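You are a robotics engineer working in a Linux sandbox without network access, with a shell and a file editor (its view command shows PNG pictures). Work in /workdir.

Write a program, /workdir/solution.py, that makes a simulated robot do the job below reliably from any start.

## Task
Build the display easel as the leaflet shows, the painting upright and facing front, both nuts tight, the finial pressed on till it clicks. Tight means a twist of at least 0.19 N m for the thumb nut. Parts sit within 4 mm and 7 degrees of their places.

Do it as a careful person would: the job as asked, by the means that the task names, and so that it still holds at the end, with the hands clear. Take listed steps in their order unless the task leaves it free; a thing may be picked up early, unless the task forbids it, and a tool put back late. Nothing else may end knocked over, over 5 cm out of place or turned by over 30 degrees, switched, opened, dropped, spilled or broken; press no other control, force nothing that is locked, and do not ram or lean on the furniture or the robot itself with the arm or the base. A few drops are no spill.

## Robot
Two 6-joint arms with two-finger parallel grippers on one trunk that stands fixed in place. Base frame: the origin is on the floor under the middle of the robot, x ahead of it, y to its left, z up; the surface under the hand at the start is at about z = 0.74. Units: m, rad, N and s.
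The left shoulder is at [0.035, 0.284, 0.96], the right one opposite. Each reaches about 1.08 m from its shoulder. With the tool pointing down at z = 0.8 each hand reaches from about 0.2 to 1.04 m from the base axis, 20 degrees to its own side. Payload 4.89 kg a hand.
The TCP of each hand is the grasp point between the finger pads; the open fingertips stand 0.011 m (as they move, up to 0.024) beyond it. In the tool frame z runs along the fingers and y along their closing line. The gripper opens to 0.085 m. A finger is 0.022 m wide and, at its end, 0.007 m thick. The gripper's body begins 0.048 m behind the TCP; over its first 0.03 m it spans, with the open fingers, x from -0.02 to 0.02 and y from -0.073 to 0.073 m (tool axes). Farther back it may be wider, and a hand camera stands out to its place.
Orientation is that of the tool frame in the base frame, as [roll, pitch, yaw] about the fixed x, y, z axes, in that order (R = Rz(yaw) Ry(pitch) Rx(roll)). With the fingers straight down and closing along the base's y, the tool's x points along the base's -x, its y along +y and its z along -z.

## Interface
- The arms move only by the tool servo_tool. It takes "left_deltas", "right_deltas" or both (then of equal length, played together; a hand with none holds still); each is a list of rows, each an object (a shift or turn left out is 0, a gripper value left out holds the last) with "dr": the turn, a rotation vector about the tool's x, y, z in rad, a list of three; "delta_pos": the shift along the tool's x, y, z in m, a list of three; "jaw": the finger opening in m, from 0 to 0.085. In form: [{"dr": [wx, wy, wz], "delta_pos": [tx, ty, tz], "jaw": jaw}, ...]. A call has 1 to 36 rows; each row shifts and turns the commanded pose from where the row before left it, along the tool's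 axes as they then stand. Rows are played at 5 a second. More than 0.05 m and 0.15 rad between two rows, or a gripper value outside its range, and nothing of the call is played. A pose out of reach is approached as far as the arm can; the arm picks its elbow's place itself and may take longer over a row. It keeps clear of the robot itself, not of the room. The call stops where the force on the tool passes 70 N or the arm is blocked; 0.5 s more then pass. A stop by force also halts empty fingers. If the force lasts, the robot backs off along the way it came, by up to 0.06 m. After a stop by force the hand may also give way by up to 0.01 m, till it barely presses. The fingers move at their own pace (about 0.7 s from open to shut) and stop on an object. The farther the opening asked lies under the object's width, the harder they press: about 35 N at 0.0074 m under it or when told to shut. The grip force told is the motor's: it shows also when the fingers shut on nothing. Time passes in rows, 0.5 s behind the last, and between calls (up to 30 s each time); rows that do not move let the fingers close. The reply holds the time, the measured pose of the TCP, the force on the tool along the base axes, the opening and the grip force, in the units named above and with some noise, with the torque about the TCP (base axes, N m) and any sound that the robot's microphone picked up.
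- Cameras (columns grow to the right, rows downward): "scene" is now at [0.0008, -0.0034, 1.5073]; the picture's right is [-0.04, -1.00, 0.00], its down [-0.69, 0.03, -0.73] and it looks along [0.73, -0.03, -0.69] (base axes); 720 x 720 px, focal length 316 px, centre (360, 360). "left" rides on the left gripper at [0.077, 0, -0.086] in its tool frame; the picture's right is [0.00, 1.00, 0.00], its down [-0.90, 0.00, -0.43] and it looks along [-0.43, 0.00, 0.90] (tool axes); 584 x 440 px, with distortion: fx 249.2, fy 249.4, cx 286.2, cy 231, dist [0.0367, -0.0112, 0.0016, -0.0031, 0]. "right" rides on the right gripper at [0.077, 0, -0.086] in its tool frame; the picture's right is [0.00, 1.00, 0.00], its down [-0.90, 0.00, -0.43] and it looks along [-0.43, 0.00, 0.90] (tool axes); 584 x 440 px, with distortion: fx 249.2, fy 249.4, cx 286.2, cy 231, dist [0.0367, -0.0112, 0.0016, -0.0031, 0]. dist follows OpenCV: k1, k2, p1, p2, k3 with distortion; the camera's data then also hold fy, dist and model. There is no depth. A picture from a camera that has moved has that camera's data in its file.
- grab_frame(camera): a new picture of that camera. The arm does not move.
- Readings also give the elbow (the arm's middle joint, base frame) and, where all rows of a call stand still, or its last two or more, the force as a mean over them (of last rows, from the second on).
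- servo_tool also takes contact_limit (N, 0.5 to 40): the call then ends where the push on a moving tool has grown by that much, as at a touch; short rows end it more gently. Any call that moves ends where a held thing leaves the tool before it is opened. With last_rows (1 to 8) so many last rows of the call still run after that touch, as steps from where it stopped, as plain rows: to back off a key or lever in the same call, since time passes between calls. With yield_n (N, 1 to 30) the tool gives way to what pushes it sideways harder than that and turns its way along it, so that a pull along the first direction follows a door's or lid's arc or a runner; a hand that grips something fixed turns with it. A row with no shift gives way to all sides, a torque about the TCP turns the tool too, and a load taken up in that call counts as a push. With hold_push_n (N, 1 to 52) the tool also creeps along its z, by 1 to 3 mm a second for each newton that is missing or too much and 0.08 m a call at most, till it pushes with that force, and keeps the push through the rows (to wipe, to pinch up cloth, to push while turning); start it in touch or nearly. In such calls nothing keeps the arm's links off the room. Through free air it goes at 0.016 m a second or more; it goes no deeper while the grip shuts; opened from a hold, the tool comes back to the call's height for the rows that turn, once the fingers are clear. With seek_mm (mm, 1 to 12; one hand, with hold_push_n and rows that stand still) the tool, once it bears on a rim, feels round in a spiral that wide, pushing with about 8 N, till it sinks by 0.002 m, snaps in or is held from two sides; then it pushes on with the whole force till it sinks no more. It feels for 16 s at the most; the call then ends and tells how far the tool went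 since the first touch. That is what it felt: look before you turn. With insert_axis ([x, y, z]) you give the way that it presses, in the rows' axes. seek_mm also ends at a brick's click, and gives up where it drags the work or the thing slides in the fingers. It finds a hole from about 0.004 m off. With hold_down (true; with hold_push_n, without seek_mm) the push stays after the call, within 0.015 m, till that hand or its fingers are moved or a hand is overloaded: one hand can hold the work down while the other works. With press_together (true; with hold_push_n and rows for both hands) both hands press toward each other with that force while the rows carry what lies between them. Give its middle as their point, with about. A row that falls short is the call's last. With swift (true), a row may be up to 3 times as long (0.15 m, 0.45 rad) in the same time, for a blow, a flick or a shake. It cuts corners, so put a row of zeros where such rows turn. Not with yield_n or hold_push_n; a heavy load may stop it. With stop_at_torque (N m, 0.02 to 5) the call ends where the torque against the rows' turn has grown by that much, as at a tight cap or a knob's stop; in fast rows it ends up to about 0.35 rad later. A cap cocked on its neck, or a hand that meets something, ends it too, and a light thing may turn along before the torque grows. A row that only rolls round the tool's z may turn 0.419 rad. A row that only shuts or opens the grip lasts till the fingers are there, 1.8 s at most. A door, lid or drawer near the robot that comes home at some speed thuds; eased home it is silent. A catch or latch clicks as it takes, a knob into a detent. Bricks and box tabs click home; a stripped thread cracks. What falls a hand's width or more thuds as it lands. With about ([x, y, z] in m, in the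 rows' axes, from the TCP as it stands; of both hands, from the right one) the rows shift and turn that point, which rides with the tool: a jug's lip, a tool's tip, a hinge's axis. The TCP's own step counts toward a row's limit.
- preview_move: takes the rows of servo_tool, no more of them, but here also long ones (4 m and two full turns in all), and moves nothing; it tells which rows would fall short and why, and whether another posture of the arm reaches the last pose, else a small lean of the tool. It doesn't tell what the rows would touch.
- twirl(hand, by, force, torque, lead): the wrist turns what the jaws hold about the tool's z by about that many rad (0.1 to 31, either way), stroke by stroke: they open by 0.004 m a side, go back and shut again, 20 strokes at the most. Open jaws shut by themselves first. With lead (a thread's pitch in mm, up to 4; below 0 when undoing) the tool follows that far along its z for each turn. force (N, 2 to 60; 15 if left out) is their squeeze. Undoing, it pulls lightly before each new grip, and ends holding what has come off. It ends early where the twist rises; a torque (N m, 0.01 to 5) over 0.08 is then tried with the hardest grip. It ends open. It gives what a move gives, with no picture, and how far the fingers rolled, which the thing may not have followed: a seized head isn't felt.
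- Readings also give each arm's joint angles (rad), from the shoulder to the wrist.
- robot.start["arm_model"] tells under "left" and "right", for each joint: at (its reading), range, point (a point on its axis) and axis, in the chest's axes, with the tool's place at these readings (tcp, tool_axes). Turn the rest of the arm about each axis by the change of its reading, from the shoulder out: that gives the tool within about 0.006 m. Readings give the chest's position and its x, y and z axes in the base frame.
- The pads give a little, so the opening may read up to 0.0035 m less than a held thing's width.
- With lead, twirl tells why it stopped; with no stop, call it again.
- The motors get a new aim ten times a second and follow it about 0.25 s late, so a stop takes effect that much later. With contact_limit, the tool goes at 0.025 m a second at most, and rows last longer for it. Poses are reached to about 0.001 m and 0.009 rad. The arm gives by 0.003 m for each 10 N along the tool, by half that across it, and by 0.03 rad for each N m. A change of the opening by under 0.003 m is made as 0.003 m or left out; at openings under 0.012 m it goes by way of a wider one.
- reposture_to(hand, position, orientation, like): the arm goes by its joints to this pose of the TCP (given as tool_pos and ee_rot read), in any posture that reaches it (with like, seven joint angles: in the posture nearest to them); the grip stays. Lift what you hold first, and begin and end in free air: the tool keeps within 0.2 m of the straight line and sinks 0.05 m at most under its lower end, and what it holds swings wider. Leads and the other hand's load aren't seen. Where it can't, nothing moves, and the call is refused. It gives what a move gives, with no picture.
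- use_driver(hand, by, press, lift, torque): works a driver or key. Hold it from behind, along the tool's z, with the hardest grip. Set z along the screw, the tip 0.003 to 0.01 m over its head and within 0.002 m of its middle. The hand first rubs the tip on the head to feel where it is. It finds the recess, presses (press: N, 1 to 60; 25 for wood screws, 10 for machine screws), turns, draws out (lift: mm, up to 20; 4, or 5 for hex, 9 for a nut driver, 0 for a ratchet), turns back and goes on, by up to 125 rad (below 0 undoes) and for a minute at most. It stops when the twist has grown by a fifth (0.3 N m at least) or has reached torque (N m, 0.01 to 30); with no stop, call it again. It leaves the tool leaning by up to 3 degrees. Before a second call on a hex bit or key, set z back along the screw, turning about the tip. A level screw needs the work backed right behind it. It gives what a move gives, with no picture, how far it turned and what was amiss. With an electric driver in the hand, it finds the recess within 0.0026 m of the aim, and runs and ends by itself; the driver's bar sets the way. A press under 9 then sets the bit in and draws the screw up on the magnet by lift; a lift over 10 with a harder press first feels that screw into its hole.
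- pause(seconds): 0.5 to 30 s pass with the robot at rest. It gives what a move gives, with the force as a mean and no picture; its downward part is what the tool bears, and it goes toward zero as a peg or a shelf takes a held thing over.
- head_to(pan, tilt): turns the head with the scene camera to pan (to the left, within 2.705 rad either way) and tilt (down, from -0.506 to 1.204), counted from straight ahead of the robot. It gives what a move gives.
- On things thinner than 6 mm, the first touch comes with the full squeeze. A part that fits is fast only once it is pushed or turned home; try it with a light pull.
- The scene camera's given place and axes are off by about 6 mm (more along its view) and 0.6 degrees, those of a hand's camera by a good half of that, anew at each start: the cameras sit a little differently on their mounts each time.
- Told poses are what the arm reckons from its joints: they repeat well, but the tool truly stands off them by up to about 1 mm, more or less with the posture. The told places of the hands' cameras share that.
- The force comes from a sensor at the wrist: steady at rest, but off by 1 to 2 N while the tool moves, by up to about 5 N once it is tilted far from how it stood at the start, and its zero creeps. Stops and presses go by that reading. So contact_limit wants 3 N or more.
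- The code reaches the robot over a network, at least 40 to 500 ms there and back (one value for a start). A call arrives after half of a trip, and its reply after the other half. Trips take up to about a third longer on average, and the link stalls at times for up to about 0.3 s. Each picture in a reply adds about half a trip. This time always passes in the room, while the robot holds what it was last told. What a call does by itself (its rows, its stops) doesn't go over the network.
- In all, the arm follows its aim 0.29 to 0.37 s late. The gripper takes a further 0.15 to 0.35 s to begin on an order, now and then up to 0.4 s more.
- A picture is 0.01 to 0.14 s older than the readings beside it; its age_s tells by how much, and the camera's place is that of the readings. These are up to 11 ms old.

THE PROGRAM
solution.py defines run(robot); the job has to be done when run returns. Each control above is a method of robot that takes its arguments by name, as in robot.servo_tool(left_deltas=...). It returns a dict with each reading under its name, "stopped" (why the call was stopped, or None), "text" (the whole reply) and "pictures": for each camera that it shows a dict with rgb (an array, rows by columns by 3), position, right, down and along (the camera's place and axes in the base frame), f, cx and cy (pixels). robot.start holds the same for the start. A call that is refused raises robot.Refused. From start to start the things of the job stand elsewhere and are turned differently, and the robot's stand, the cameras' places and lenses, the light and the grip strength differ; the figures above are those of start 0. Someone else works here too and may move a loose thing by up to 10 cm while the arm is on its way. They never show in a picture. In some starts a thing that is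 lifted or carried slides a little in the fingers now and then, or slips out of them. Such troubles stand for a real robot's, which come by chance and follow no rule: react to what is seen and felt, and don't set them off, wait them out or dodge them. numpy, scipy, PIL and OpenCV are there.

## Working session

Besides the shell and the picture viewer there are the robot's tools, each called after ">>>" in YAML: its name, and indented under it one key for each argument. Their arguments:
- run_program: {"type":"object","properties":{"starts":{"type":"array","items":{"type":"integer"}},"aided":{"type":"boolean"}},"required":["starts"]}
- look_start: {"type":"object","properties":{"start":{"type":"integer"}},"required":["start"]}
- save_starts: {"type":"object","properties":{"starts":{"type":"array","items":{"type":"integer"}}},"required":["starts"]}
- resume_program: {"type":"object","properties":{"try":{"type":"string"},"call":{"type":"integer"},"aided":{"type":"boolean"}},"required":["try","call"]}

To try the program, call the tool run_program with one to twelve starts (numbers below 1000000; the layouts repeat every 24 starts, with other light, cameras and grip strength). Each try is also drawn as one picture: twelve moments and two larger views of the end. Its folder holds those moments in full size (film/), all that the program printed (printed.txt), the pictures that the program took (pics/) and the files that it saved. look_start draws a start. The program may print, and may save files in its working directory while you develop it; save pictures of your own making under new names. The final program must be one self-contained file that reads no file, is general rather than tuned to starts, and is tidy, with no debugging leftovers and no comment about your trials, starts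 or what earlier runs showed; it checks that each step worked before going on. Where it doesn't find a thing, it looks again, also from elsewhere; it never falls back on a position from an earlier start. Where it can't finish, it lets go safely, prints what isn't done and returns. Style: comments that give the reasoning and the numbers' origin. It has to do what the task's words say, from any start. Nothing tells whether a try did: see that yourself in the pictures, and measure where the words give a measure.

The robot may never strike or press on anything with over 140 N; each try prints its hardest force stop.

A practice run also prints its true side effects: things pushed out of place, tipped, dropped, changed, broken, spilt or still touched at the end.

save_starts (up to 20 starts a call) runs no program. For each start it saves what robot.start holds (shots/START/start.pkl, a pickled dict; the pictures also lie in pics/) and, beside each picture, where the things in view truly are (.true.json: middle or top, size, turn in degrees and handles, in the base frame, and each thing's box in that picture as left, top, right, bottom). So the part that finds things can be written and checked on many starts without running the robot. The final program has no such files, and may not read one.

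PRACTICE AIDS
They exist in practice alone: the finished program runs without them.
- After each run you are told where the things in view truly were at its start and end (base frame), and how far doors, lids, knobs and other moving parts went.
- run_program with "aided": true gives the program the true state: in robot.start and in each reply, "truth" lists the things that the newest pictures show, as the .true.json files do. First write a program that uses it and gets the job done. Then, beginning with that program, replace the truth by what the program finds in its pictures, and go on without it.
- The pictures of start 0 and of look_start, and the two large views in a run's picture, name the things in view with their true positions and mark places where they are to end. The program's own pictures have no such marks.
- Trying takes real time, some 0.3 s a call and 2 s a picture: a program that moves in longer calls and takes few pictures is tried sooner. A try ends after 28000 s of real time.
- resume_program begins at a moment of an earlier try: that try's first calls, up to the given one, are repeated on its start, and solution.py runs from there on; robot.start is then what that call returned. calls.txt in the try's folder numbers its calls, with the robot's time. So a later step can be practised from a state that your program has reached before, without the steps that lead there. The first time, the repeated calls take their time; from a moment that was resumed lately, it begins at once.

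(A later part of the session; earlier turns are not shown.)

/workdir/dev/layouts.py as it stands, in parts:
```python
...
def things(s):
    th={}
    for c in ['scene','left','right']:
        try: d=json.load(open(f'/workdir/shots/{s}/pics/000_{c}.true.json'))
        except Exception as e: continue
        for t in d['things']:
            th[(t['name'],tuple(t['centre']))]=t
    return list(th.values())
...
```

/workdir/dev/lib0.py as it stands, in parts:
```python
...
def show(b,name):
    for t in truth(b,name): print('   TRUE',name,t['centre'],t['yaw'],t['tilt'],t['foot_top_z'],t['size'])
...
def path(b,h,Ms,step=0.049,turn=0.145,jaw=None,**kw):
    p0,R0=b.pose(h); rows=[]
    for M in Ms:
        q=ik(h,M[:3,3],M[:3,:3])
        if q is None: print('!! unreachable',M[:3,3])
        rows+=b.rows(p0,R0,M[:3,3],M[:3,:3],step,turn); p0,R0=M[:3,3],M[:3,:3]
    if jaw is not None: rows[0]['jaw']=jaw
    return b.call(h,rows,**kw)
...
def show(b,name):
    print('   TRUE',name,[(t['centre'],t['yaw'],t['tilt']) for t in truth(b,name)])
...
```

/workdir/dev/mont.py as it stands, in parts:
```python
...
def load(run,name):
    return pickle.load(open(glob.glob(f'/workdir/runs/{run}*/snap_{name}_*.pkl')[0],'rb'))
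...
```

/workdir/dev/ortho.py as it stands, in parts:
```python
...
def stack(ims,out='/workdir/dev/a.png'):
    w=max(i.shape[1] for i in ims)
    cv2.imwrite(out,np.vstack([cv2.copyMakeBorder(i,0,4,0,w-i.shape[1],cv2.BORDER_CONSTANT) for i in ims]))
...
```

View /workdir/dev/a.png

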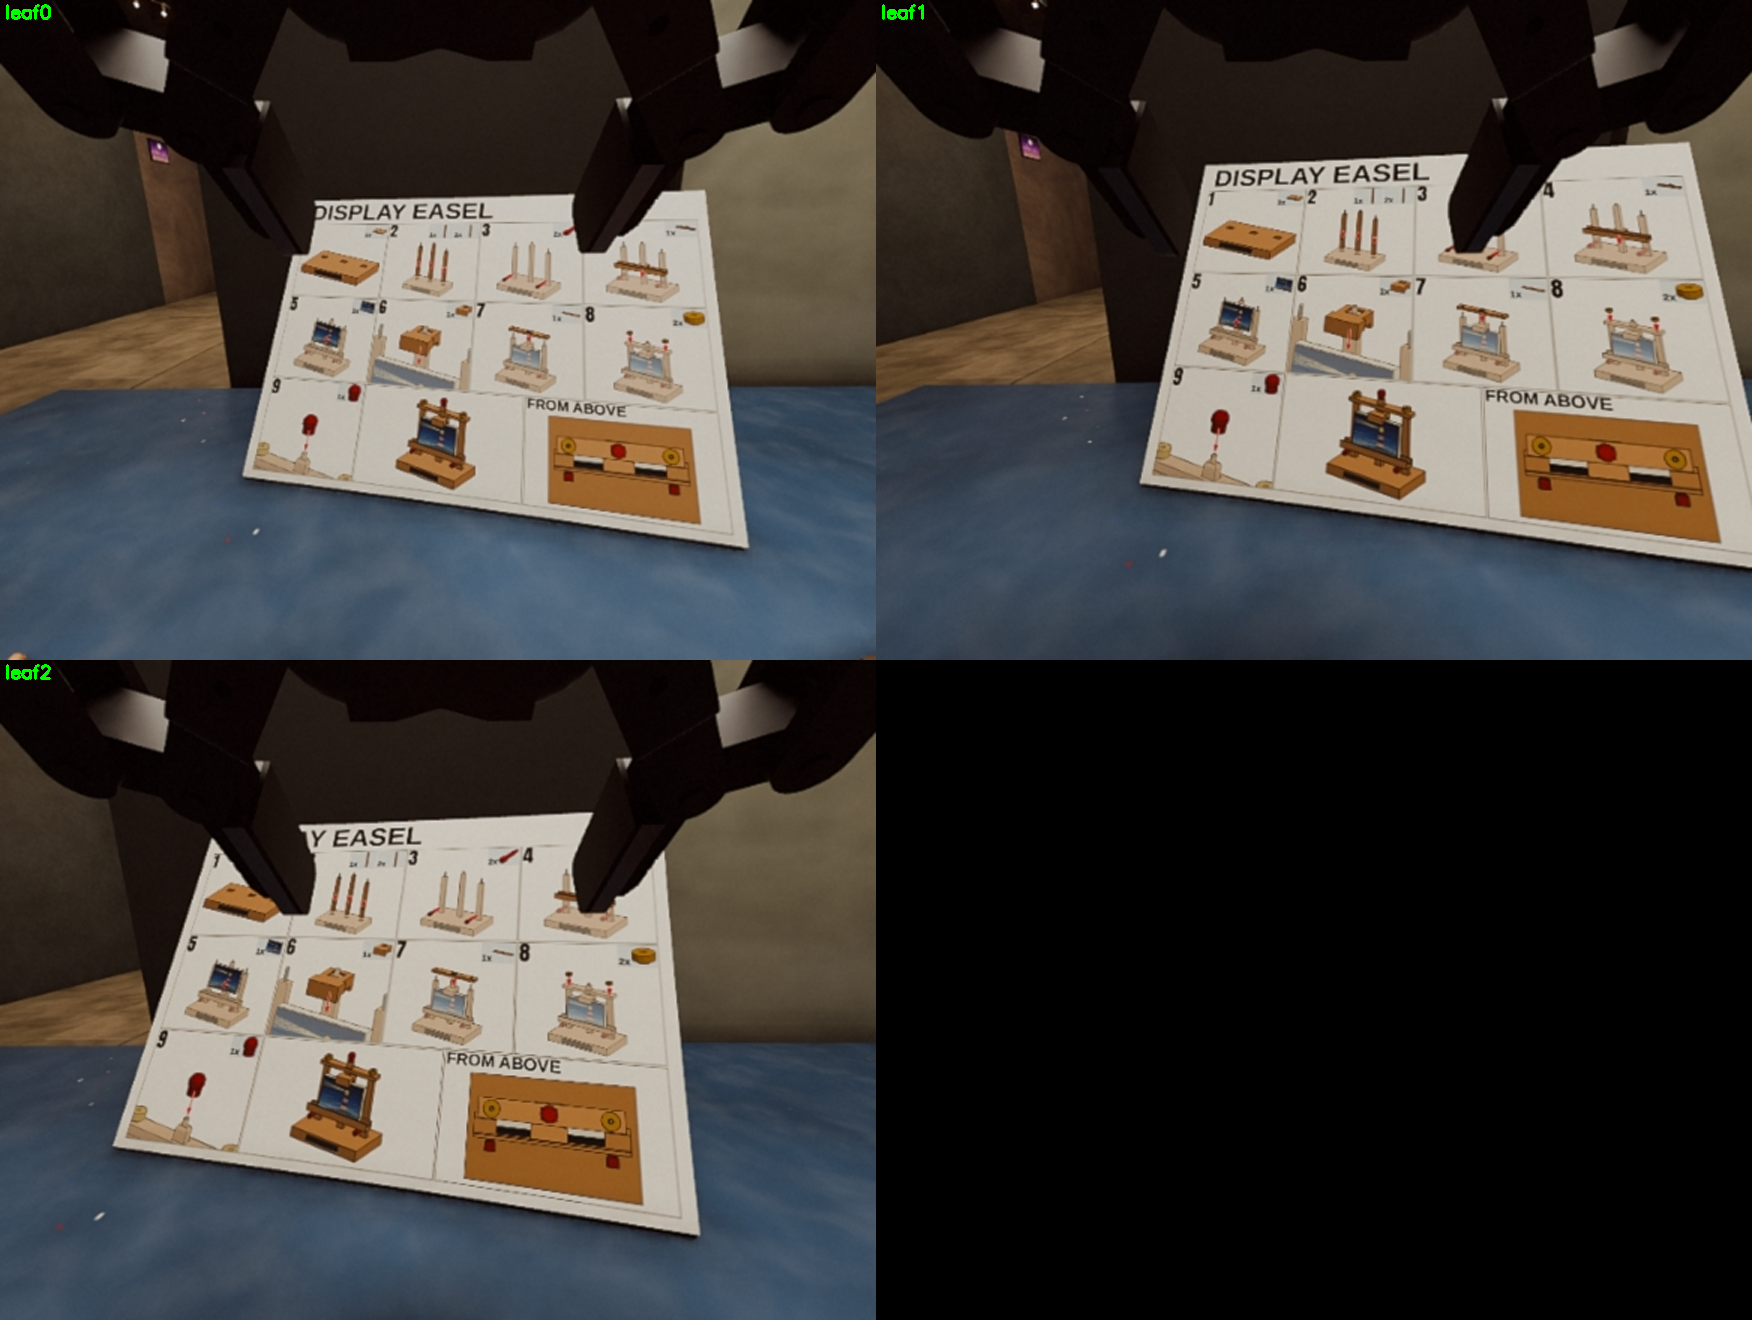

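```bash
mkdir -p /workdir/src && cd /workdir/src && cat > a_geometry.py <<'E'
"""Builds the display easel with two arms.

The base is first turned to face the robot. Each part is then looked at, picked up and held just
off its seat, where both hand cameras measure it against the easel; it is put in, and the result is
checked before the next step. All measuring is done by fitting the parts' edges to the pictures.

Lengths are in mm and angles in degrees, except where the robot's interface is spoken to.
A pose is a 4 x 4 matrix; in the robot's base frame unless another frame is named.
"""
import itertools
from dataclasses import dataclass

import cv2
import numpy as np
from numpy.linalg import inv, norm
from scipy.spatial.transform import Rotation


class Trouble(Exception):
    """A step did not go as planned; it may be tried again."""


class Dropped(Trouble):
    """The part has left the fingers."""


# ------------------------------------------------------------------------------------------------
# Poses and boxes
# ------------------------------------------------------------------------------------------------

def frame(axes=None, origin=(0, 0, 0)):
    pose = np.eye(4)
    if axes is not None:
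        pose[:3, :3] = axes
    pose[:3, 3] = origin
    return pose


def shift(x=0, y=0, z=0):
    return frame(origin=(x, y, z))


def _turn(i, j, angle):
    pose = np.eye(4)
    pose[i, i] = pose[j, j] = np.cos(np.radians(angle))
    pose[j, i] = np.sin(np.radians(angle))
    pose[i, j] = -pose[j, i]
    return pose


def rx(angle):
    return _turn(1, 2, angle)


def ry(angle):
    return _turn(2, 0, angle)


def rz(angle):
    return _turn(0, 1, angle)


def twist(six):
    """The pose for a shift (first three) and a rotation vector (last three)."""
    return frame(Rotation.from_rotvec(six[3:], degrees=True).as_matrix(), six[:3])


def difference(start, end):
    """Shift and rotation vector that lead from one pose to another, in the first one's axes."""
    step = inv(start) @ end
    return np.r_[step[:3, 3], Rotation.from_matrix(step[:3, :3]).as_rotvec(degrees=True)]


def apply(pose, points):
    return np.asarray(points, float) @ pose[:3, :3].T + pose[:3, 3]


def unit(vectors):
    return vectors / np.maximum(norm(vectors, axis=-1, keepdims=True), 1e-9)


def heading(vector):
    return np.degrees(np.arctan2(vector[1], vector[0]))


CORNERS = np.array(list(itertools.product((-1, 1), repeat=3)))


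class Boxes:
    """A set of boxes, each given by the pose of its middle and its half sizes."""

    def __init__(self, poses=(), halves=()):
        self.poses = np.reshape(poses, (-1, 4, 4))
        self.halves = np.reshape(halves, (-1, 3))

    def __add__(self, other):
        return Boxes(np.r_[self.poses, other.poses], np.r_[self.halves, other.halves])

    def moved(self, pose):
        return Boxes(pose @ self.poses, self.halves)

    def corners(self):
        return (np.einsum('nij,nkj->nki', self.poses[:, :3, :3], CORNERS * self.halves[:, None])
                + self.poses[:, None, :3, 3])

    def gap(self, other, far=60):
        """The least distance between two sets, by separating axes; below 0 where they overlap."""
        mine, theirs = self.corners(), other.corners()
        apart = np.maximum(mine.min(1)[:, None] - theirs.max(1), theirs.min(1) - mine.max(1)[:, None])
        i, j = np.nonzero(apart.max(2) < far)
        if not len(i):
            return far
        a, b = self.poses[i, :3, :3].transpose(0, 2, 1), other.poses[j, :3, :3].transpose(0, 2, 1)
        axes = unit(np.concatenate([a, b, np.cross(a[:, :, None], b[:, None]).reshape(-1, 9, 3)], 1))
        between = self.poses[i, :3, 3] - other.poses[j, :3, 3]
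        gaps = (np.abs(axes @ between[..., None])
                - np.abs(axes @ a.transpose(0, 2, 1)) @ self.halves[i, :, None]
                - np.abs(axes @ b.transpose(0, 2, 1)) @ other.halves[j, :, None])[..., 0]
        gaps[norm(axes, axis=2) < 0.5] = -np.inf
        return min(far, gaps.max(1).min())

    def hide(self, eye, points, grow=0.0):
        """Which points are hidden from the eye. The last 2 mm of a sight line do not count, so
        that a part is not hidden by what it rests on."""
        rays = points - eye
        rays = rays - 2 * unit(rays)
        hidden = np.zeros(len(points), bool)
        for pose, half in zip(self.poses, self.halves + grow):
            start, way = (eye - pose[:3, 3]) @ pose[:3, :3], rays @ pose[:3, :3] + 1e-9
            near, far = (-half - start) / way, (half - start) / way
            enter, leave = np.minimum(near, far).max(1), np.maximum(near, far).min(1)
            hidden |= (enter < leave) & (enter < 1) & (enter > 0)
        return hidden


# ------------------------------------------------------------------------------------------------
# Shapes
# ------------------------------------------------------------------------------------------------

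def along(length):
    """Where an edge is sampled, as fractions of its length. Short edges are sampled more densely,
    as holes and ends tell the most."""
    count = int(np.ceil(1.4 * np.sqrt(length)))
    return (np.arange(count) + 1) / (count + 1)


class Block:
    """A cuboid, from a range for each axis (one number r stands for -r to r)."""

    def __init__(self, x, y, z, pose=np.eye(4)):
        low, high = np.array([(-r, r) if np.isscalar(r) else r for r in (x, y, z)], float).T
        self.box = Boxes(pose @ shift(*(low + high) / 2), (high - low) / 2)

    def contains(self, points):
        return (np.abs(apply(inv(self.box.poses[0]), points)) < self.box.halves[0]).all(-1)

    def edges(self):
        for a, b in itertools.combinations(range(8), 2):
            if np.abs(CORNERS[a] - CORNERS[b]).sum() == 2:
                start, end = self.box.corners()[0, [a, b]]
                for fraction in along(norm(end - start)):
                    yield start + fraction * (end - start), unit(end - start)

    def outline(self, eye):
        return ()


class Round:
    """A body of revolution about its own z, from a list of (height, radius)."""

    def __init__(self, profile, pose=np.eye(4)):
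        self.profile, self.pose = np.array(profile, float), pose
        heights, radius = self.profile[:, 0], self.profile[:, 1].max()
        self.box = Block(radius, radius, (heights[0], heights[-1]), pose).box

    def contains(self, points):
        x, y, z = np.moveaxis(apply(inv(self.pose), points), -1, 0)
        return np.hypot(x, y) < np.interp(z, *self.profile.T, left=0, right=0)

    def edges(self):
        for height, radius in self.profile:
            for angle in np.linspace(0, 360, int(7 * np.sqrt(radius)), endpoint=False):
                point = self.pose @ rz(angle) @ shift(radius, 0, height)
                yield point[:3, 3], point[:3, 1]

    def outline(self, eye):
        """Points where the sight line grazes the curved surface."""
        eye = apply(inv(self.pose), eye)
        for (h0, r0), (h1, r1) in zip(self.profile, self.profile[1:]):
            slope = (r1 - r0) / max(h1 - h0, 1e-6)
            cosine = (r0 + slope * (eye[2] - h0)) / max(norm(eye[:2]), 1e-6)
            if abs(cosine) < 1 and h1 > h0:
                for side in (-1, 1):
                    turned = self.pose @ rz(heading(eye) + side * np.degrees(np.arccos(cosine)))
                    start, end = apply(turned, [(r0, 0, h0), (r1, 0, h1)])
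                    for fraction in along(norm(end - start)):
                        yield start + fraction * (end - start), unit(end - start)


class Shape:
    """Solids less holes, with sample points on the edges that a camera can see."""

    def __init__(self, solids, holes=()):
        self.solids, self.holes = solids, holes
        self.boxes = sum((solid.box for solid in solids), Boxes())
        corners = self.boxes.corners().reshape(-1, 3)
        self.middle = (corners.min(0) + corners.max(0)) / 2
        samples = np.array([sample for body in (*solids, *holes) for sample in body.edges()])
        # Of twelve probes round a true edge, neither none, nor half, nor all lie in the solid.
        share = self._probe(samples).sum(1)
        self.samples = samples[(share > 0) & (np.abs(share - 6) > 1) & (share < 12)]

    def contains(self, points):
        inside = np.any([solid.contains(points) for solid in self.solids], 0)
        for hole in self.holes:
            inside &= ~hole.contains(points)
        return inside

    def _probe(self, samples):
        points, ways = samples[:, 0], samples[:, 1]
        first = unit(np.cross(ways, np.eye(3)[np.abs(ways).argmin(1)]))
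        angles = np.radians(np.arange(15, 360, 30))[:, None]
        ring = np.cos(angles) * first[:, None] + np.sin(angles) * np.cross(ways, first)[:, None]
        return self.contains(points[:, None] + 0.2 * ring)

    def seen_from(self, eye):
        """Points and directions of the edges that the shape itself does not hide from the eye."""
        outline = [sample for solid in self.solids for sample in solid.outline(eye)]
        samples = np.r_[self.samples, np.reshape(outline, (-1, 2, 3))]
        steps = np.geomspace(0.8, 80, 16)[:, None]
        sight = samples[:, :1] + steps * unit(eye - samples[:, :1])
        return samples[~self.contains(sight).any(1)].transpose(1, 0, 2)
E
cat > b_parts.py <<'E'


# ------------------------------------------------------------------------------------------------
# The kit. Sizes were measured in close views of the parts. A part's own axes are those of the
# easel it ends up in: x to the right, y to the back, z up.
# ------------------------------------------------------------------------------------------------

TABLE = 740          # height of the table's top, as the task gives it
POST_X = 85          # the outer sockets lie this far from the middle one
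POST_Y = 25          # and all three this far behind the middle of the base
SOCKET_FLOOR = 8
BASE_TOP = 32
PEG_HOLE = 51        # heights on an upright, from its foot
SHOULDER = 197
STUD_TIP = 220
MAST_TOP = 228       # heights on the mast
PIN_TIP = 238

MAST_HOLE = Block(10.6, 7.6, 40)
SHAPES = {
    'base': Shape([Block(120, 75, (0, BASE_TOP))],
                  [Block(10.3, 7.3, (SOCKET_FLOOR, 40), shift(x, POST_Y)) for x in (-POST_X, 0, POST_X)]),
    'upright': Shape([Block(10, 7, (0, SHOULDER)), Round([(SHOULDER, 3), (STUD_TIP, 3)])],
                     [Round([(-7, 4), (7, 4)], shift(z=PEG_HOLE) @ rx(90))]),
    'mast': Shape([Block(10, 7, (0, MAST_TOP - 2.5)), Block(8, 5, (220, MAST_TOP)), Round([(MAST_TOP, 3.5), (PIN_TIP, 3.5)])]),
    'peg': Shape([Round([(-54, 8), (-40, 8)], rx(-90)), Round([(-40, 6), (0, 6)], rx(-90)),
                  Round([(0, 3.75), (17, 3.75)], rx(-90))]),
    'ledge': Shape([Block(21, 16, (0, 22)), Block(110, (-16, -7.5), (0, 20)),
                    Block(110, (-37, -16), (0, 9)), Block(110, (-43, -37), (0, 22))], [MAST_HOLE]),
    'clamp': Shape([Block(21, 16, (8, 24)), Block(21, (9, 16), (0, 8)), Block(26, (-36, -16), (8, 24)),
                    Block(26, (-36, -28.5), (0, 8))], [MAST_HOLE]),
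    'rail': Shape([Block(105, 15, (0, 12))],
                  [MAST_HOLE] + [Round([(0, 3.75), (12, 3.75)], shift(x)) for x in (-POST_X, POST_X)]),
    'nut': Shape([Round([(0, 12.8), (14, 12.8)])], [Round([(0, 3), (14, 3)])]),
    'finial': Shape([Round([(0, 9.5), (7, 9.5), (11, 11.7), (15.5, 12.5), (20, 11.7), (24, 9.2), (27, 5), (28, 0.5)])]),
    'painting': Shape([Block(76, 6, (0, 102))]),
    'holder': Shape([Block(50, 30, (0, 6)), Block(50, (-16, -8), (6, 24)), Block(50, (8, 16), (6, 24))]),
    'rest': Shape([Block(45, 16, (0, 5))]),
}


class Part:
    def __init__(self, kind, pose):
        self.kind, self.shape, self.pose = kind, SHAPES[kind], pose

    @property
    def boxes(self):
        return self.shape.boxes.moved(self.pose)

    @property
    def middle(self):
        return apply(self.pose, self.shape.middle)
E
cat > c_arm.py <<'E'


# ------------------------------------------------------------------------------------------------
# The arms' geometry. Lengths and joint ranges are those of robot.start['arm_model']; the right
# arm is the mirror image of the left one.
# ------------------------------------------------------------------------------------------------

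SHOULDER_AXIS = shift(60, 420, 960)
UPPER_ARM, FOREARM, WRIST_SIDE, WRIST_FORE, WRIST_TO_TCP = 425, 392, 134, 100, 242
JOINT_LOW = np.array([-170, -95, 2, -66, 0, -175])      # the fifth joint is kept to one side
JOINT_HIGH = np.array([170, 112, 164, 273, 170, 175])
FLANGE = frame([[-1, 0, 0], [0, 0, -1], [0, -1, 0]])
MIRROR = {'left': np.eye(4), 'right': np.diag([1., -1, 1, 1])}
FULL_OPEN = 85
PAD_HALF = 11


def pointing(yaw=0, tilt=0):
    """Tool axes with the fingers down, then tilted forward and turned to the left."""
    return rz(yaw) @ ry(180 - tilt)


def arm_frames(side, joints):
    """Frames at the shoulder, the elbow, the three wrist joints and the TCP."""
    q0, q1, q2, q3, q4, q5 = joints
    shoulder = SHOULDER_AXIS @ rz(-q0) @ ry(q1)
    elbow = shoulder @ shift(z=UPPER_ARM) @ ry(q2)
    first = elbow @ shift(z=FOREARM) @ ry(-q3)
    second = first @ shift(y=-WRIST_SIDE)
    third = second @ shift(WRIST_FORE) @ rx(q4)
    tcp = third @ ry(q5) @ FLANGE @ shift(z=WRIST_TO_TCP)
    return MIRROR[side] @ np.array([shoulder, elbow, first, second, third, tcp]) @ MIRROR[side]


def solve_joints(side, pose):
    """The joint angles (elbow up) for a pose of the TCP, or None where it is out of reach."""
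    wrist = inv(SHOULDER_AXIS) @ MIRROR[side] @ pose @ MIRROR[side] @ shift(z=-WRIST_TO_TCP)
    radius = norm(wrist[:2, 3])
    if radius < 2 * WRIST_SIDE:
        return None
    q0 = -heading(wrist[:, 3]) - np.degrees(np.arcsin(WRIST_SIDE / radius))
    wrist = rz(q0) @ wrist
    q4 = np.degrees(np.arccos(np.clip(-wrist[1, 2], -1, 1)))
    pitch = np.degrees(np.arctan2(-wrist[0, 2], -wrist[2, 2]))
    x, _, z = wrist[:3, 3] - apply(ry(pitch), (WRIST_FORE, 0, 0))
    cosine = (x * x + z * z - UPPER_ARM ** 2 - FOREARM ** 2) / (2 * UPPER_ARM * FOREARM)
    if abs(cosine) > 1:
        return None
    q2 = np.degrees(np.arccos(cosine))
    q1 = heading((z, x)) - heading((UPPER_ARM + FOREARM * cosine, FOREARM * np.sqrt(1 - cosine ** 2)))
    roll = (ry(pitch) @ rx(q4)).T @ wrist @ FLANGE.T
    return np.array([q0, q1, q2, q1 + q2 - pitch, q4, heading(roll[0, [0, 2]])])


def joint_margin(joints):
    """How far the arm is from a joint's end, from being stretched out and from a straight wrist."""
    if joints is None:
        return -np.inf
    return min((joints - JOINT_LOW).min(), (JOINT_HIGH - joints).min(), joints[2] - 10, joints[4] - 12)


def fingertip(opening):
    """How far the fingertips stand beyond the TCP: they swing on links 57.5 mm long."""
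    return np.sqrt(57.5 ** 2 - (opening / 2 - 5.7) ** 2) - 33


def finger_boxes(opening):
    """Pads, their carriers, and the links behind them, in the tool's frame."""
    inner, tip = opening / 2, fingertip(opening)
    sizes = [(PAD_HALF, (inner, inner + 7.5), (tip - 38, tip)),
             (8, (inner + 7.5, inner + 13), (tip - 50, tip - 5)),
             (13.5, (inner, inner + 30), (tip - 58, tip - 36)),
             (13.5, (20, 58 + opening / 6), (-92, tip - 50)),
             (19.5, (0, inner + 8), (-75, tip - 48))]
    return sum((Block(*size, rz(angle)).box for size in sizes for angle in (0, 180)), Boxes())


# Palm, round body (as an octagon), the plug on its back, the camera and the camera's stalk.
HAND_BODY = sum((block.box for block in [
    Block(30, 38, (-90, -52)), Block(39, 16, (-320, -80)), Block(16, 39, (-320, -80)),
    Block(39, 16, (-320, -80), rz(45)), Block(16, 39, (-320, -80), rz(45)),
    Block((-55, -30), 20, (-120, -60)), Block(18, 18, (-36, 0), shift(77, 0, -86) @ ry(-25.5)),
    Block((35, 80), 12, (-128, -102))]), Boxes())


def link_boxes(side, joints):
    """Upper arm, forearm and wrist housings."""
    shoulder, elbow, first, second = arm_frames(side, joints)[:4]
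    inward = (-200, 0) if side == 'left' else (0, 200)
    across = (-180, 60) if side == 'left' else (-60, 180)
    return (Block(60, inward, (0, UPPER_ARM + 60), shoulder).box + Block(50, 50, (0, FOREARM), elbow).box
            + Block(45, across, 45, first).box + Block((-60, WRIST_FORE + 45), 45, 45, second).box)
E
cd /workdir; python3 - <<'E'
import pickle,pprint
s=pickle.load(open('shots/0/start.pkl','rb'))
print(s.keys()); pprint.pprint(s['arm_model']['left'],width=200,compact=True)
print({k:v for k,v in s['pictures']['left'].items() if k!='rgb'})
print({k:v for k,v in s['pictures']['scene'].items() if k!='rgb'})
src=''.join(open('src/'+f).read() for f in ['a_geometry.py','b_parts.py','c_arm.py'])
import time; t=time.time(); exec(src); print(time.time()-t)
for h in ['left','right']:
    M=frame(Rotation.from_euler('xyz',s[h+'_ee_rot']).as_matrix(),np.array(s[h+'_tool_pos'])*1000)
    q=solve_joints(h,M); print(np.radians(q).round(3),s[h+'_joint angles']); F=arm_frames(h,q); print(np.abs(F[-1]-M).max(),F[1][:3,3],s[h+'_elbow'])
M=shift(700,100,900)@pointing(30,70); q=solve_joints('left',M); print(q,np.abs(arm_frames('left',q)[-1]-M).max())
print({k:len(v.samples) for k,v in SHAPES.items()}, fingertip(85.4),fingertip(0),fingertip(20))
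E
```

```text
dict_keys(['stopped', 'text', 'time_s', 'left_tool_pos', 'left_ee_rot', 'left_wrist_force', 'left_ft_torque', 'left_grip_width', 'left_grip_force', 'left_joint angles', 'left_elbow', 'right_tool_pos', 'right_ee_rot', 'right_wrist_force', 'right_ft_torque', 'right_grip_width', 'right_grip_force', 'right_joint angles', 'right_elbow', 'chest position', 'chest axes', 'head pan, tilt', 'pictures', 'arm_model'])
{'at': [0.18064, 0.04887, 0.0, 1.81322, 1.86279, 1.57097, 0.18064],
 'axis': [[0.0, 0.0, -1.0], [0.1796, 0.9837, 0.0], [0.0, 0.0, 0.0], [0.1796, 0.9837, 0.0], [-0.1796, -0.9837, 0.0], [0.9837, -0.1796, 0.0007], [-0.0007, -0.0001, 1.0]],
 'point': [[0.06, 0.42, 0.0], [0.0352, 0.2842, 0.0], [0.0352, 0.2842, 0.0], [0.0791, 0.4094, 0.4245], [0.4485, 0.342, 0.3119], [0.4257, 0.217, 0.3119], [0.5242, 0.1991, 0.212]],
 'range': [[-2.96706, 2.96706], [-1.65806, 1.95477], [0.0, 0.0], [0.03491, 2.86234], [-1.15192, 4.76475], [-2.96706, 2.96706], [-3.05433, 3.05433]],
 'slides': [False, False, False, False, False, False, False],
 'tcp': [0.5243, 0.1991, 0.07],
 'tool_axes': [[-1.0, -0.0001, -0.0007], [-0.0001, 1.0, 0.0001], [0.0007, 0.0001, -1.0]]}
{'position': array([0.4477, 0.1987, 1.1165]), 'right': array([2.e-04, 1.e+00, 1.e-03]), 'down': array([ 9.023e-01, -6.000e-04,  4.312e-01]), 'along': array([ 4.312e-01,  8.000e-04, -9.023e-01]), 'f': 249.2, 'cx': 286.2, 'cy': 231.0, 'fy': 249.4, 'dist': array([ 0.0367, -0.0112,  0.0016, -0.0031,  0.    ]), 'model': 'radial', 'age_s': 0.034}
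{'position': array([ 8.0000e-04, -3.4000e-03,  1.5073e+00]), 'right': array([-0.0391, -0.9992,  0.    ]), 'down': array([-0.6864,  0.0268, -0.7267]), 'along': array([ 0.7261, -0.0284, -0.687 ]), 'f': 316.0, 'cx': 360.0, 'cy': 360.0, 'age_s': 0.027}
0.32035088539123535
[0.18  0.049 1.813 1.862 1.57  0.18 ] [0.18, 0.049, 0.0, 1.813, 1.862, 1.571, 0.182]
1.1368683772161603e-13 [  80.46257505  416.27360148 1384.49075017] [0.079, 0.409, 1.384]
[0.127 0.205 1.699 1.902 1.57  0.127] [0.127, 0.204, 0.0, 1.7, 1.902, 1.571, 0.127]
1.1368683772161603e-13 [ 145.84935255 -409.00096643 1376.0936312 ] [0.145, -0.402, 1.3761]
[ 31.90672092  50.46971954  96.02389194 198.79278425 145.99410348
  32.6488115 ] 2.2737367544323206e-13
{'base': 342, 'upright': 184, 'mast': 192, 'peg': 98, 'ledge': 351, 'clamp': 250, 'rail': 196, 'nut': 74, 'finial': 21, 'painting': 152, 'holder': 284, 'rest': 104} 11.014202253363628 24.216780755299403 24.338991968816472
```

```bash
cd /workdir/src && cat > d_vision.py <<'E'


# ------------------------------------------------------------------------------------------------
# Measuring: parts' edges are fitted to pictures
# ------------------------------------------------------------------------------------------------

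class View:
    """A picture, the pose of its camera, and the robot's own boxes that may hide things in it."""

    def __init__(self, camera, picture, mount, robot_boxes):
        self.camera, self.robot_boxes = camera, robot_boxes
        axes = Rotation.from_matrix(np.column_stack([picture[k] for k in ('right', 'down', 'along')]))
        self.pose = frame(axes.as_matrix(), 1000 * np.asarray(picture['position'])) @ mount
        self.focal = np.array([picture['f'], picture.get('fy', picture['f'])])
        self.centre = np.array([picture['cx'], picture['cy']])
        self.lens = picture.get('dist', np.zeros(5))
        self.rgb = cv2.GaussianBlur(np.asarray(picture['rgb'], np.float32), (0, 0), 0.6)
        self.size = np.array(self.rgb.shape[1::-1])

    @property
    def eye(self):
        return self.pose[:3, 3]

    def project(self, points):
        """Pixel places; points outside the lens's field are sent far off the picture."""
        local = apply(inv(self.pose), points)
        x, y = np.moveaxis(local[..., :2] / np.maximum(local[..., 2:], 1e-3), -1, 0)
        k1, k2, p1, p2, k3 = self.lens
        r2 = np.minimum(x * x + y * y, 3.0)
        scale = 1 + r2 * (k1 + r2 * (k2 + r2 * k3))
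        bent = np.stack([x * scale + 2 * p1 * x * y + p2 * (r2 + 2 * x * x),
                         y * scale + 2 * p2 * x * y + p1 * (r2 + 2 * y * y)], -1)
        return np.where(r2[..., None] < 3.0, bent * self.focal + self.centre, -1000)

    def covers(self, pixels, border=3):
        return ((pixels > border) & (pixels < self.size - 1 - border)).all(-1)

    def sample(self, pixels, image=None):
        pixels = np.asarray(pixels, np.float32)
        return cv2.remap(self.rgb if image is None else image, pixels[..., 0], pixels[..., 1],
                         cv2.INTER_LINEAR, borderMode=cv2.BORDER_REPLICATE)

    def edges_of(self, part, others):
        """Points and directions of those edges of the part that this picture should show."""
        points, ways = part.shape.seen_from(apply(inv(part.pose), self.eye))
        points, ways = apply(part.pose, points), ways @ part.pose[:3, :3].T
        keep = self.covers(self.project(points))
        points, ways = points[keep], ways[keep]
        near = sum((other.boxes for other in others if other is not part), Boxes())
        keep = ~(self.robot_boxes.hide(self.eye, points, grow=1.5) | near.hide(self.eye, points))
        keep &= norm(np.cross(ways, unit(points - self.eye)), axis=1) > 0.2     # not seen end on
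        return points[keep], ways[keep]

    def edges_near(self, pixels, normals, reach):
        """The strongest colour steps along each normal: their offsets in pixels and their weights."""
        offsets = np.arange(-reach - 1.5, reach + 1.6, 0.5)
        sideways = np.stack([normals[:, 1], -normals[:, 0]], 1)
        line = pixels[:, None] + offsets[:, None] * normals[:, None]
        colour = np.sqrt(np.mean([self.sample(line + s * sideways[:, None]) for s in (-1.2, 0, 1.2)], 0) + 10)
        step = norm(colour[:, 2:] - colour[:, :-2], axis=2)
        before, here, after = step[:, :-2], step[:, 1:-1], step[:, 2:]
        strength = np.where((here > before) & (here >= after), here, 0)
        places = offsets[2:-2] + 0.25 * (after - before) / np.maximum(2 * here - before - after, 1e-6)
        best = np.argsort(-strength, 1)[:, :5]
        strength = np.take_along_axis(strength, best, 1)
        # Grain and wood figure give steps of about 0.2, true edges of 1 and more.
        return np.take_along_axis(places, best, 1), strength ** 2 / (strength ** 2 + 0.6 ** 2)


class Freedom:
    """How far some parts or views may be off together: standard deviations of a shift along, and
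    a turn about, the axes of a frame. Without a frame, each item moves in its own axes."""

    def __init__(self, items, spread, axes=None):
        self.items, self.spread, self.axes = list(items), np.array(spread, float), axes
        self.used = np.zeros(6)     # the correction made so far, in standard deviations

    def effect(self, item, points, pulls):
        """Pixels by which each edge point moves across its edge, per standard deviation."""
        axes = item.pose if self.axes is None else self.axes
        turning = np.radians(np.cross(points - axes[:3, 3], pulls))
        return np.c_[pulls @ axes[:3, :3], turning @ axes[:3, :3]] * self.spread

    def move(self, amount):
        self.used += amount
        for item in self.items:
            axes = item.pose if self.axes is None else self.axes
            item.pose = axes @ twist(amount * self.spread) @ inv(axes) @ item.pose


def upright_at(part):
    return shift(*part.middle)


class Fit:
    """Moves parts and views, within their freedoms, until the parts' edges lie on the pictures'.

    A random search over each freedom finds the right edges; least squares then settles on them.
    """

    PIXEL_NOISE = 0.7       # generous, since neighbouring samples of an edge err alike

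    def __init__(self, views, parts, freedoms, others=(), search=True):
        self.views, self.parts, self.freedoms = views, parts, freedoms
        self.others = [*parts, *(other for other in others if other not in parts)]
        self.random = np.random.default_rng(0)
        for reach in (20, 8) if search else (5,):
            self._gather(reach)
            step = np.zeros(6 * len(freedoms))
            for index in range(len(freedoms)) if search else ():
                self._search(step, slice(6 * index, 6 * index + 6), reach)
            self._settle(step, (1.5, 1.0) if search else (3.0, 2.0, 1.5, 1.0))
        self._gather(3)
        self._settle(np.zeros(6 * len(freedoms)), (1.0, 0.8, 0.8))

    def _gather(self, reach):
        effects, places, weights, self.owners = [np.zeros((0, 6 * len(self.freedoms)))], [], [], []
        for view, part in itertools.product(self.views, self.parts):
            points, ways = view.edges_of(part, self.others)
            if not len(points):
                continue
            pixels = view.project(points)
            normals = unit(view.project(points + 0.1 * ways) - pixels) @ [[0, 1], [-1, 0]]
            pulls = np.stack([((view.project(points + 0.1 * axis) - pixels) * normals).sum(1) * 10
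                              for axis in np.eye(3)], 1)
            effects.append(np.hstack([
                freedom.effect(part, points, pulls) if part in freedom.items
                else -freedom.effect(view, points, pulls) if view in freedom.items
                else np.zeros((len(points), 6)) for freedom in self.freedoms]))
            found = view.edges_near(pixels, normals, reach)
            places.append(found[0])
            weights.append(found[1])
            self.owners += [(view, part)] * len(points)
        self.effects = np.vstack(effects)
        self.places, self.weights = (np.vstack([np.zeros((0, 5)), *found]) for found in (places, weights))
        self.used = np.concatenate([freedom.used for freedom in self.freedoms])

    def _search(self, step, columns, reach):
        rows = np.flatnonzero(np.abs(self.effects[:, columns]).sum(1))
        rows = rows[::1 + len(rows) // 500]
        if not len(rows):
            return
        effects = self.effects[rows, columns]
        places = self.places[rows] - (self.effects[rows] @ step)[:, None]
        grid = np.arange(-reach, reach + 0.1, 0.25)
        best, scatter = np.zeros(6), np.eye(6) * (1.0 if reach > 10 else 0.3)
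        for blur in (3.0, 2.0, 1.5, 1.0, 1.0) if reach > 10 else (1.5, 1.0, 1.0):
            table = (self.weights[rows, None] * np.exp(-0.5 * ((grid[:, None] - places[:, None]) / blur) ** 2)).max(2)
            tries = np.r_[[best], self.random.multivariate_normal(best, scatter, 800)]
            cells = np.clip(np.rint((tries @ effects.T + reach) * 4), 0, len(grid) - 1).astype(int)
            scores = table[np.arange(len(rows)), cells].mean(1) - 0.004 * ((self.used[columns] + tries) ** 2).sum(1)
            leaders = tries[np.argsort(-scores)[:25]]
            best, scatter = leaders[0], np.cov(leaders.T) + 1e-4 * np.eye(6)
        step[columns] = best

    def _settle(self, step, blurs):
        rows = np.arange(len(self.places))
        for blur in np.repeat(blurs, 2):
            misses = self.places - (self.effects @ step)[:, None]
            support = self.weights * np.exp(-0.5 * (misses / blur) ** 2)
            chosen = support.argmax(1) if len(rows) else rows
            self.support = support[rows, chosen]
            weighted = self.effects.T * self.support / self.PIXEL_NOISE ** 2
            step = np.linalg.solve(weighted @ self.effects + np.eye(len(step)),
                                   weighted @ self.places[rows, chosen] - self.used)
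        for freedom, amount in zip(self.freedoms, step.reshape(-1, 6)):
            freedom.move(amount)

    def agreement(self, part, view=None):
        """From 0 to 1: how well the pictures bear out the edges of the part that they should show."""
        mine = [owner is part and view in (None, seen_in) for seen_in, owner in self.owners]
        return self.support[mine].sum() / max(sum(mine), 20)
E
cat > ../dev/dv.py <<'E'
import sys,glob,pickle,time,os
sys.path.insert(0,'/workdir/dev')
for _f in sorted(glob.glob('/workdir/src/[a-y]_*.py')): exec(compile(open(_f).read(),_f,'exec'))
np.set_printoptions(precision=2, suppress=True, linewidth=200)
def rpose(r,h): return frame(Rotation.from_euler('xyz',r[h+'_ee_rot']).as_matrix(),np.array(r[h+'_tool_pos'])*1000)
def oldview(run,name,mounts=None):
    f=glob.glob(f'/workdir/runs/{run}/snap_{name}_*.pkl')[0]; cam=f[:-4].split('_')[-1]
    d=pickle.load(open(f,'rb')); r=d['reply']; B=Boxes()
    if 'left_tool_pos' in r:
        for h in('left','right'): B=B+(finger_boxes(r[h+'_grip_width']*1000)+HAND_BODY).moved(rpose(r,h))
    v=View(cam,d,np.eye(4) if mounts is None else mounts[cam],B); v.reply=r; v.raw=d['rgb']; v.name=name
    return v
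KIND={'easel base':'base','easel upright':'upright','easel mast':'mast','ledge peg':'peg','easel ledge':'ledge','lighthouse painting':'painting','canvas clamp':'clamp','easel top rail':'rail','thumb nut':'nut','mast finial':'finial'}
def truepart(t):
    k=KIND.get(t['name']) or ('holder' if t['size'][:2]==[0.1,0.06] else 'rest' if t['size'][:2]==[0.09,0.032] else None)
    if k is None: return None
    R=rz(t['yaw'])
    if k in('upright','mast') and t['tilt']>45: R=R@rx(-90)
    M=shift(*np.array(t['centre'])*1000)@R@shift(*-SHAPES[k].middle)
    if k=='rest': M[2,3]=740
    return Part(k,M)
def trueparts(s):
    from layouts import things
    return [p for p in map(truepart,things(s%24)) if p]
def overlay(v,parts,sc=3,crop=None,others=(),gain=1.0,flip=True):
    im=v.raw if hasattr(v,'raw') else v.rgb
    im=cv2.resize(np.clip(np.asarray(im,float)[:,:,::-1]*gain,0,255).astype(np.uint8),None,fx=sc,fy=sc,interpolation=cv2.INTER_CUBIC)
    allp=[]
    for p in parts:
        P,W=v.edges_of(p,list(parts)+list(others))
        if len(P)==0: continue
        for a in v.project(P):
            cv2.circle(im,tuple(np.rint(((a+0.5)*sc-0.5)*8).astype(int).tolist()),8,(0,255,0),-1,cv2.LINE_AA,3); allp.append(a)
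    if crop is not None:
        if np.isscalar(crop): a=np.array(allp); crop=[*(a.min(0)-crop),*(a.max(0)+crop)] if len(a) else [0,0,999,999]
        x0,y0,x1,y1=[max(0,int(c*sc)) for c in crop]; im=im[y0:y1,x0:x1]
    if flip and v.camera!='scene': im=im[::-1,::-1]
    return np.ascontiguousarray(im)
def around(v,point,w,h=None):
    c=v.project(np.array(point,float)); h=h or w; return [c[0]-w,c[1]-h,c[0]+w,c[1]+h]
def sheet(ims,width=1700,out='/workdir/dev/a.png'):
    rows=[[]];x=0
    for i in ims:
        if x+i.shape[1]>width and rows[-1]: rows.append([]);x=0
        rows[-1].append(i);x+=i.shape[1]+3
    from ortho import row,stack
    stack([row(r) for r in rows],out)
def err(a,b):
    d=difference(a.pose@shift(*a.shape.middle),b.pose@shift(*b.shape.middle)); return np.r_[b.middle-a.middle,a.pose[:3,:3]@d[3:]]
E
cd ../dev; cat > t1.py <<'E'
from dv import *
run=sys.argv[1]; s=int(run.split('start')[1])
views=[oldview(run,n) for n in ['s0L','s1L','s2L','s0R','s1R','s2R']]
T=trueparts(s); P=trueparts(s); rng=np.random.default_rng(1)
for p in P:
    U=upright_at(p); p.pose=U@shift(*rng.normal(0,2,2))@rz(rng.normal(0,1.5))@inv(U)@p.pose
use=[p for p in P if p.kind in('base','upright','mast','rail','ledge','clamp')]
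old=[v.pose.copy() for v in views]
t=time.time()
F=[Freedom([v for v in views if v.camera==c],[2.5,2.5,3,.3,.3,.3]) for c in('left','right')]+[Freedom([p],[2,2,0,0,0,1.5],upright_at(p)) for p in use]
f=Fit(views,use,F,P); print('time',time.time()-t)
for v,o in zip(views[::3],old[::3]): print(v.camera,difference(o,v.pose))
for p,q in zip(P,T):
    if p in use: print(p.kind,err(q,p),round(f.agreement(p),2),np.array([f.agreement(p,v) for v in views]))
sheet([overlay(v,P,1.5) for v in views[::2]+views[3:4]],1800)
E
python3 t1.py 011_start2; python3 t1.py 011_start1;python3 t1.py 011_start3
```

```text
time 0.8205184936523438
left [-0.36  2.51 -1.29 -0.29  0.01 -0.03]
right [ 1.9  -1.06  1.52 -0.14  0.01  0.35]
base [ 0.14 -0.65  0.    0.    0.   -0.31] 0.56 [0.51 0.59 0.07 0.59 0.49 0.62]
upright [ 0.66 -0.65  0.    0.   -0.   -0.66] 0.72 [0.77 0.74 0.69 0.63 0.   0.73]
upright [ 0.94 -0.09  0.   -0.    0.   -0.04] 0.7 [0.77 0.67 0.68 0.   0.   0.  ]
mast [ 0.51 -0.78  0.    0.   -0.    0.17] 0.76 [0.71 0.81 0.77 0.   0.   0.  ]
ledge [-1.61 -0.36  0.    0.    0.   -0.12] 0.65 [0.   0.   0.   0.67 0.63 0.  ]
clamp [-0.81 -0.45  0.    0.    0.    0.66] 0.76 [0.   0.   0.   0.76 0.72 0.84]
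rail [-0.18 -1.19  0.    0.    0.   -0.13] 0.74 [0.75 0.73 0.   0.76 0.76 0.71]
time 0.8129451274871826
left [-0.81  0.25 -0.74 -0.05  0.02  0.06]
right [ 1.28 -0.36 -6.12 -0.07  0.07  0.21]
base [0.87 1.27 0.   0.   0.   0.22] 0.68 [0.74 0.76 0.7  0.63 0.6  0.4 ]
upright [ 1.47  1.53  0.    0.    0.   -0.21] 0.79 [0.71 0.86 0.81 0.   0.   0.  ]
upright [ 1.01  0.92  0.   -0.    0.   -0.14] 0.79 [0.77 0.81 0.79 0.   0.   0.  ]
mast [ 1.4   1.35  0.    0.   -0.    0.07] 0.8 [0.82 0.71 0.82 0.   0.   0.  ]
ledge [ 0.35 -0.92  0.    0.    0.   -0.22] 0.75 [0.   0.   0.   0.73 0.79 0.72]
clamp [ 0.86  0.7   0.    0.    0.   -1.22] 0.65 [0.77 0.55 0.68 0.63 0.54 0.61]
rail [ 0.76 -0.41  0.    0.    0.    0.02] 0.73 [0.   0.   0.   0.68 0.72 0.85]
time 0.7892160415649414
left [-0.61 -2.65 -3.41 -0.61 -0.02  0.12]
right [ 3.43  1.31 -8.5   0.23 -0.02  0.1 ]
base [ 1.19  0.17  0.    0.    0.   -0.33] 0.71 [0.55 0.59 0.68 0.82 0.8  0.79]
upright [ 0.04  0.36  0.   -0.   -0.   -0.37] 0.7 [0.74 0.7  0.66 0.   0.   0.  ]
upright [ 0.52  0.62  0.    0.   -0.    0.2 ] 0.74 [0.67 0.82 0.75 0.   0.   0.  ]
mast [0.88 1.04 0.   0.   0.   0.34] 0.72 [0.67 0.83 0.65 0.   0.   0.  ]
ledge [ 0.08 -1.13  0.    0.    0.   -0.51] 0.74 [0.   0.   0.   0.8  0.71 0.71]
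clamp [ 0.78 -0.91  0.    0.    0.   -0.56] 0.74 [0.   0.   0.   0.85 0.64 0.  ]
rail [ 1.1  -0.83  0.    0.    0.   -0.15] 0.86 [0.   0.   0.   0.81 0.87 0.92]
```

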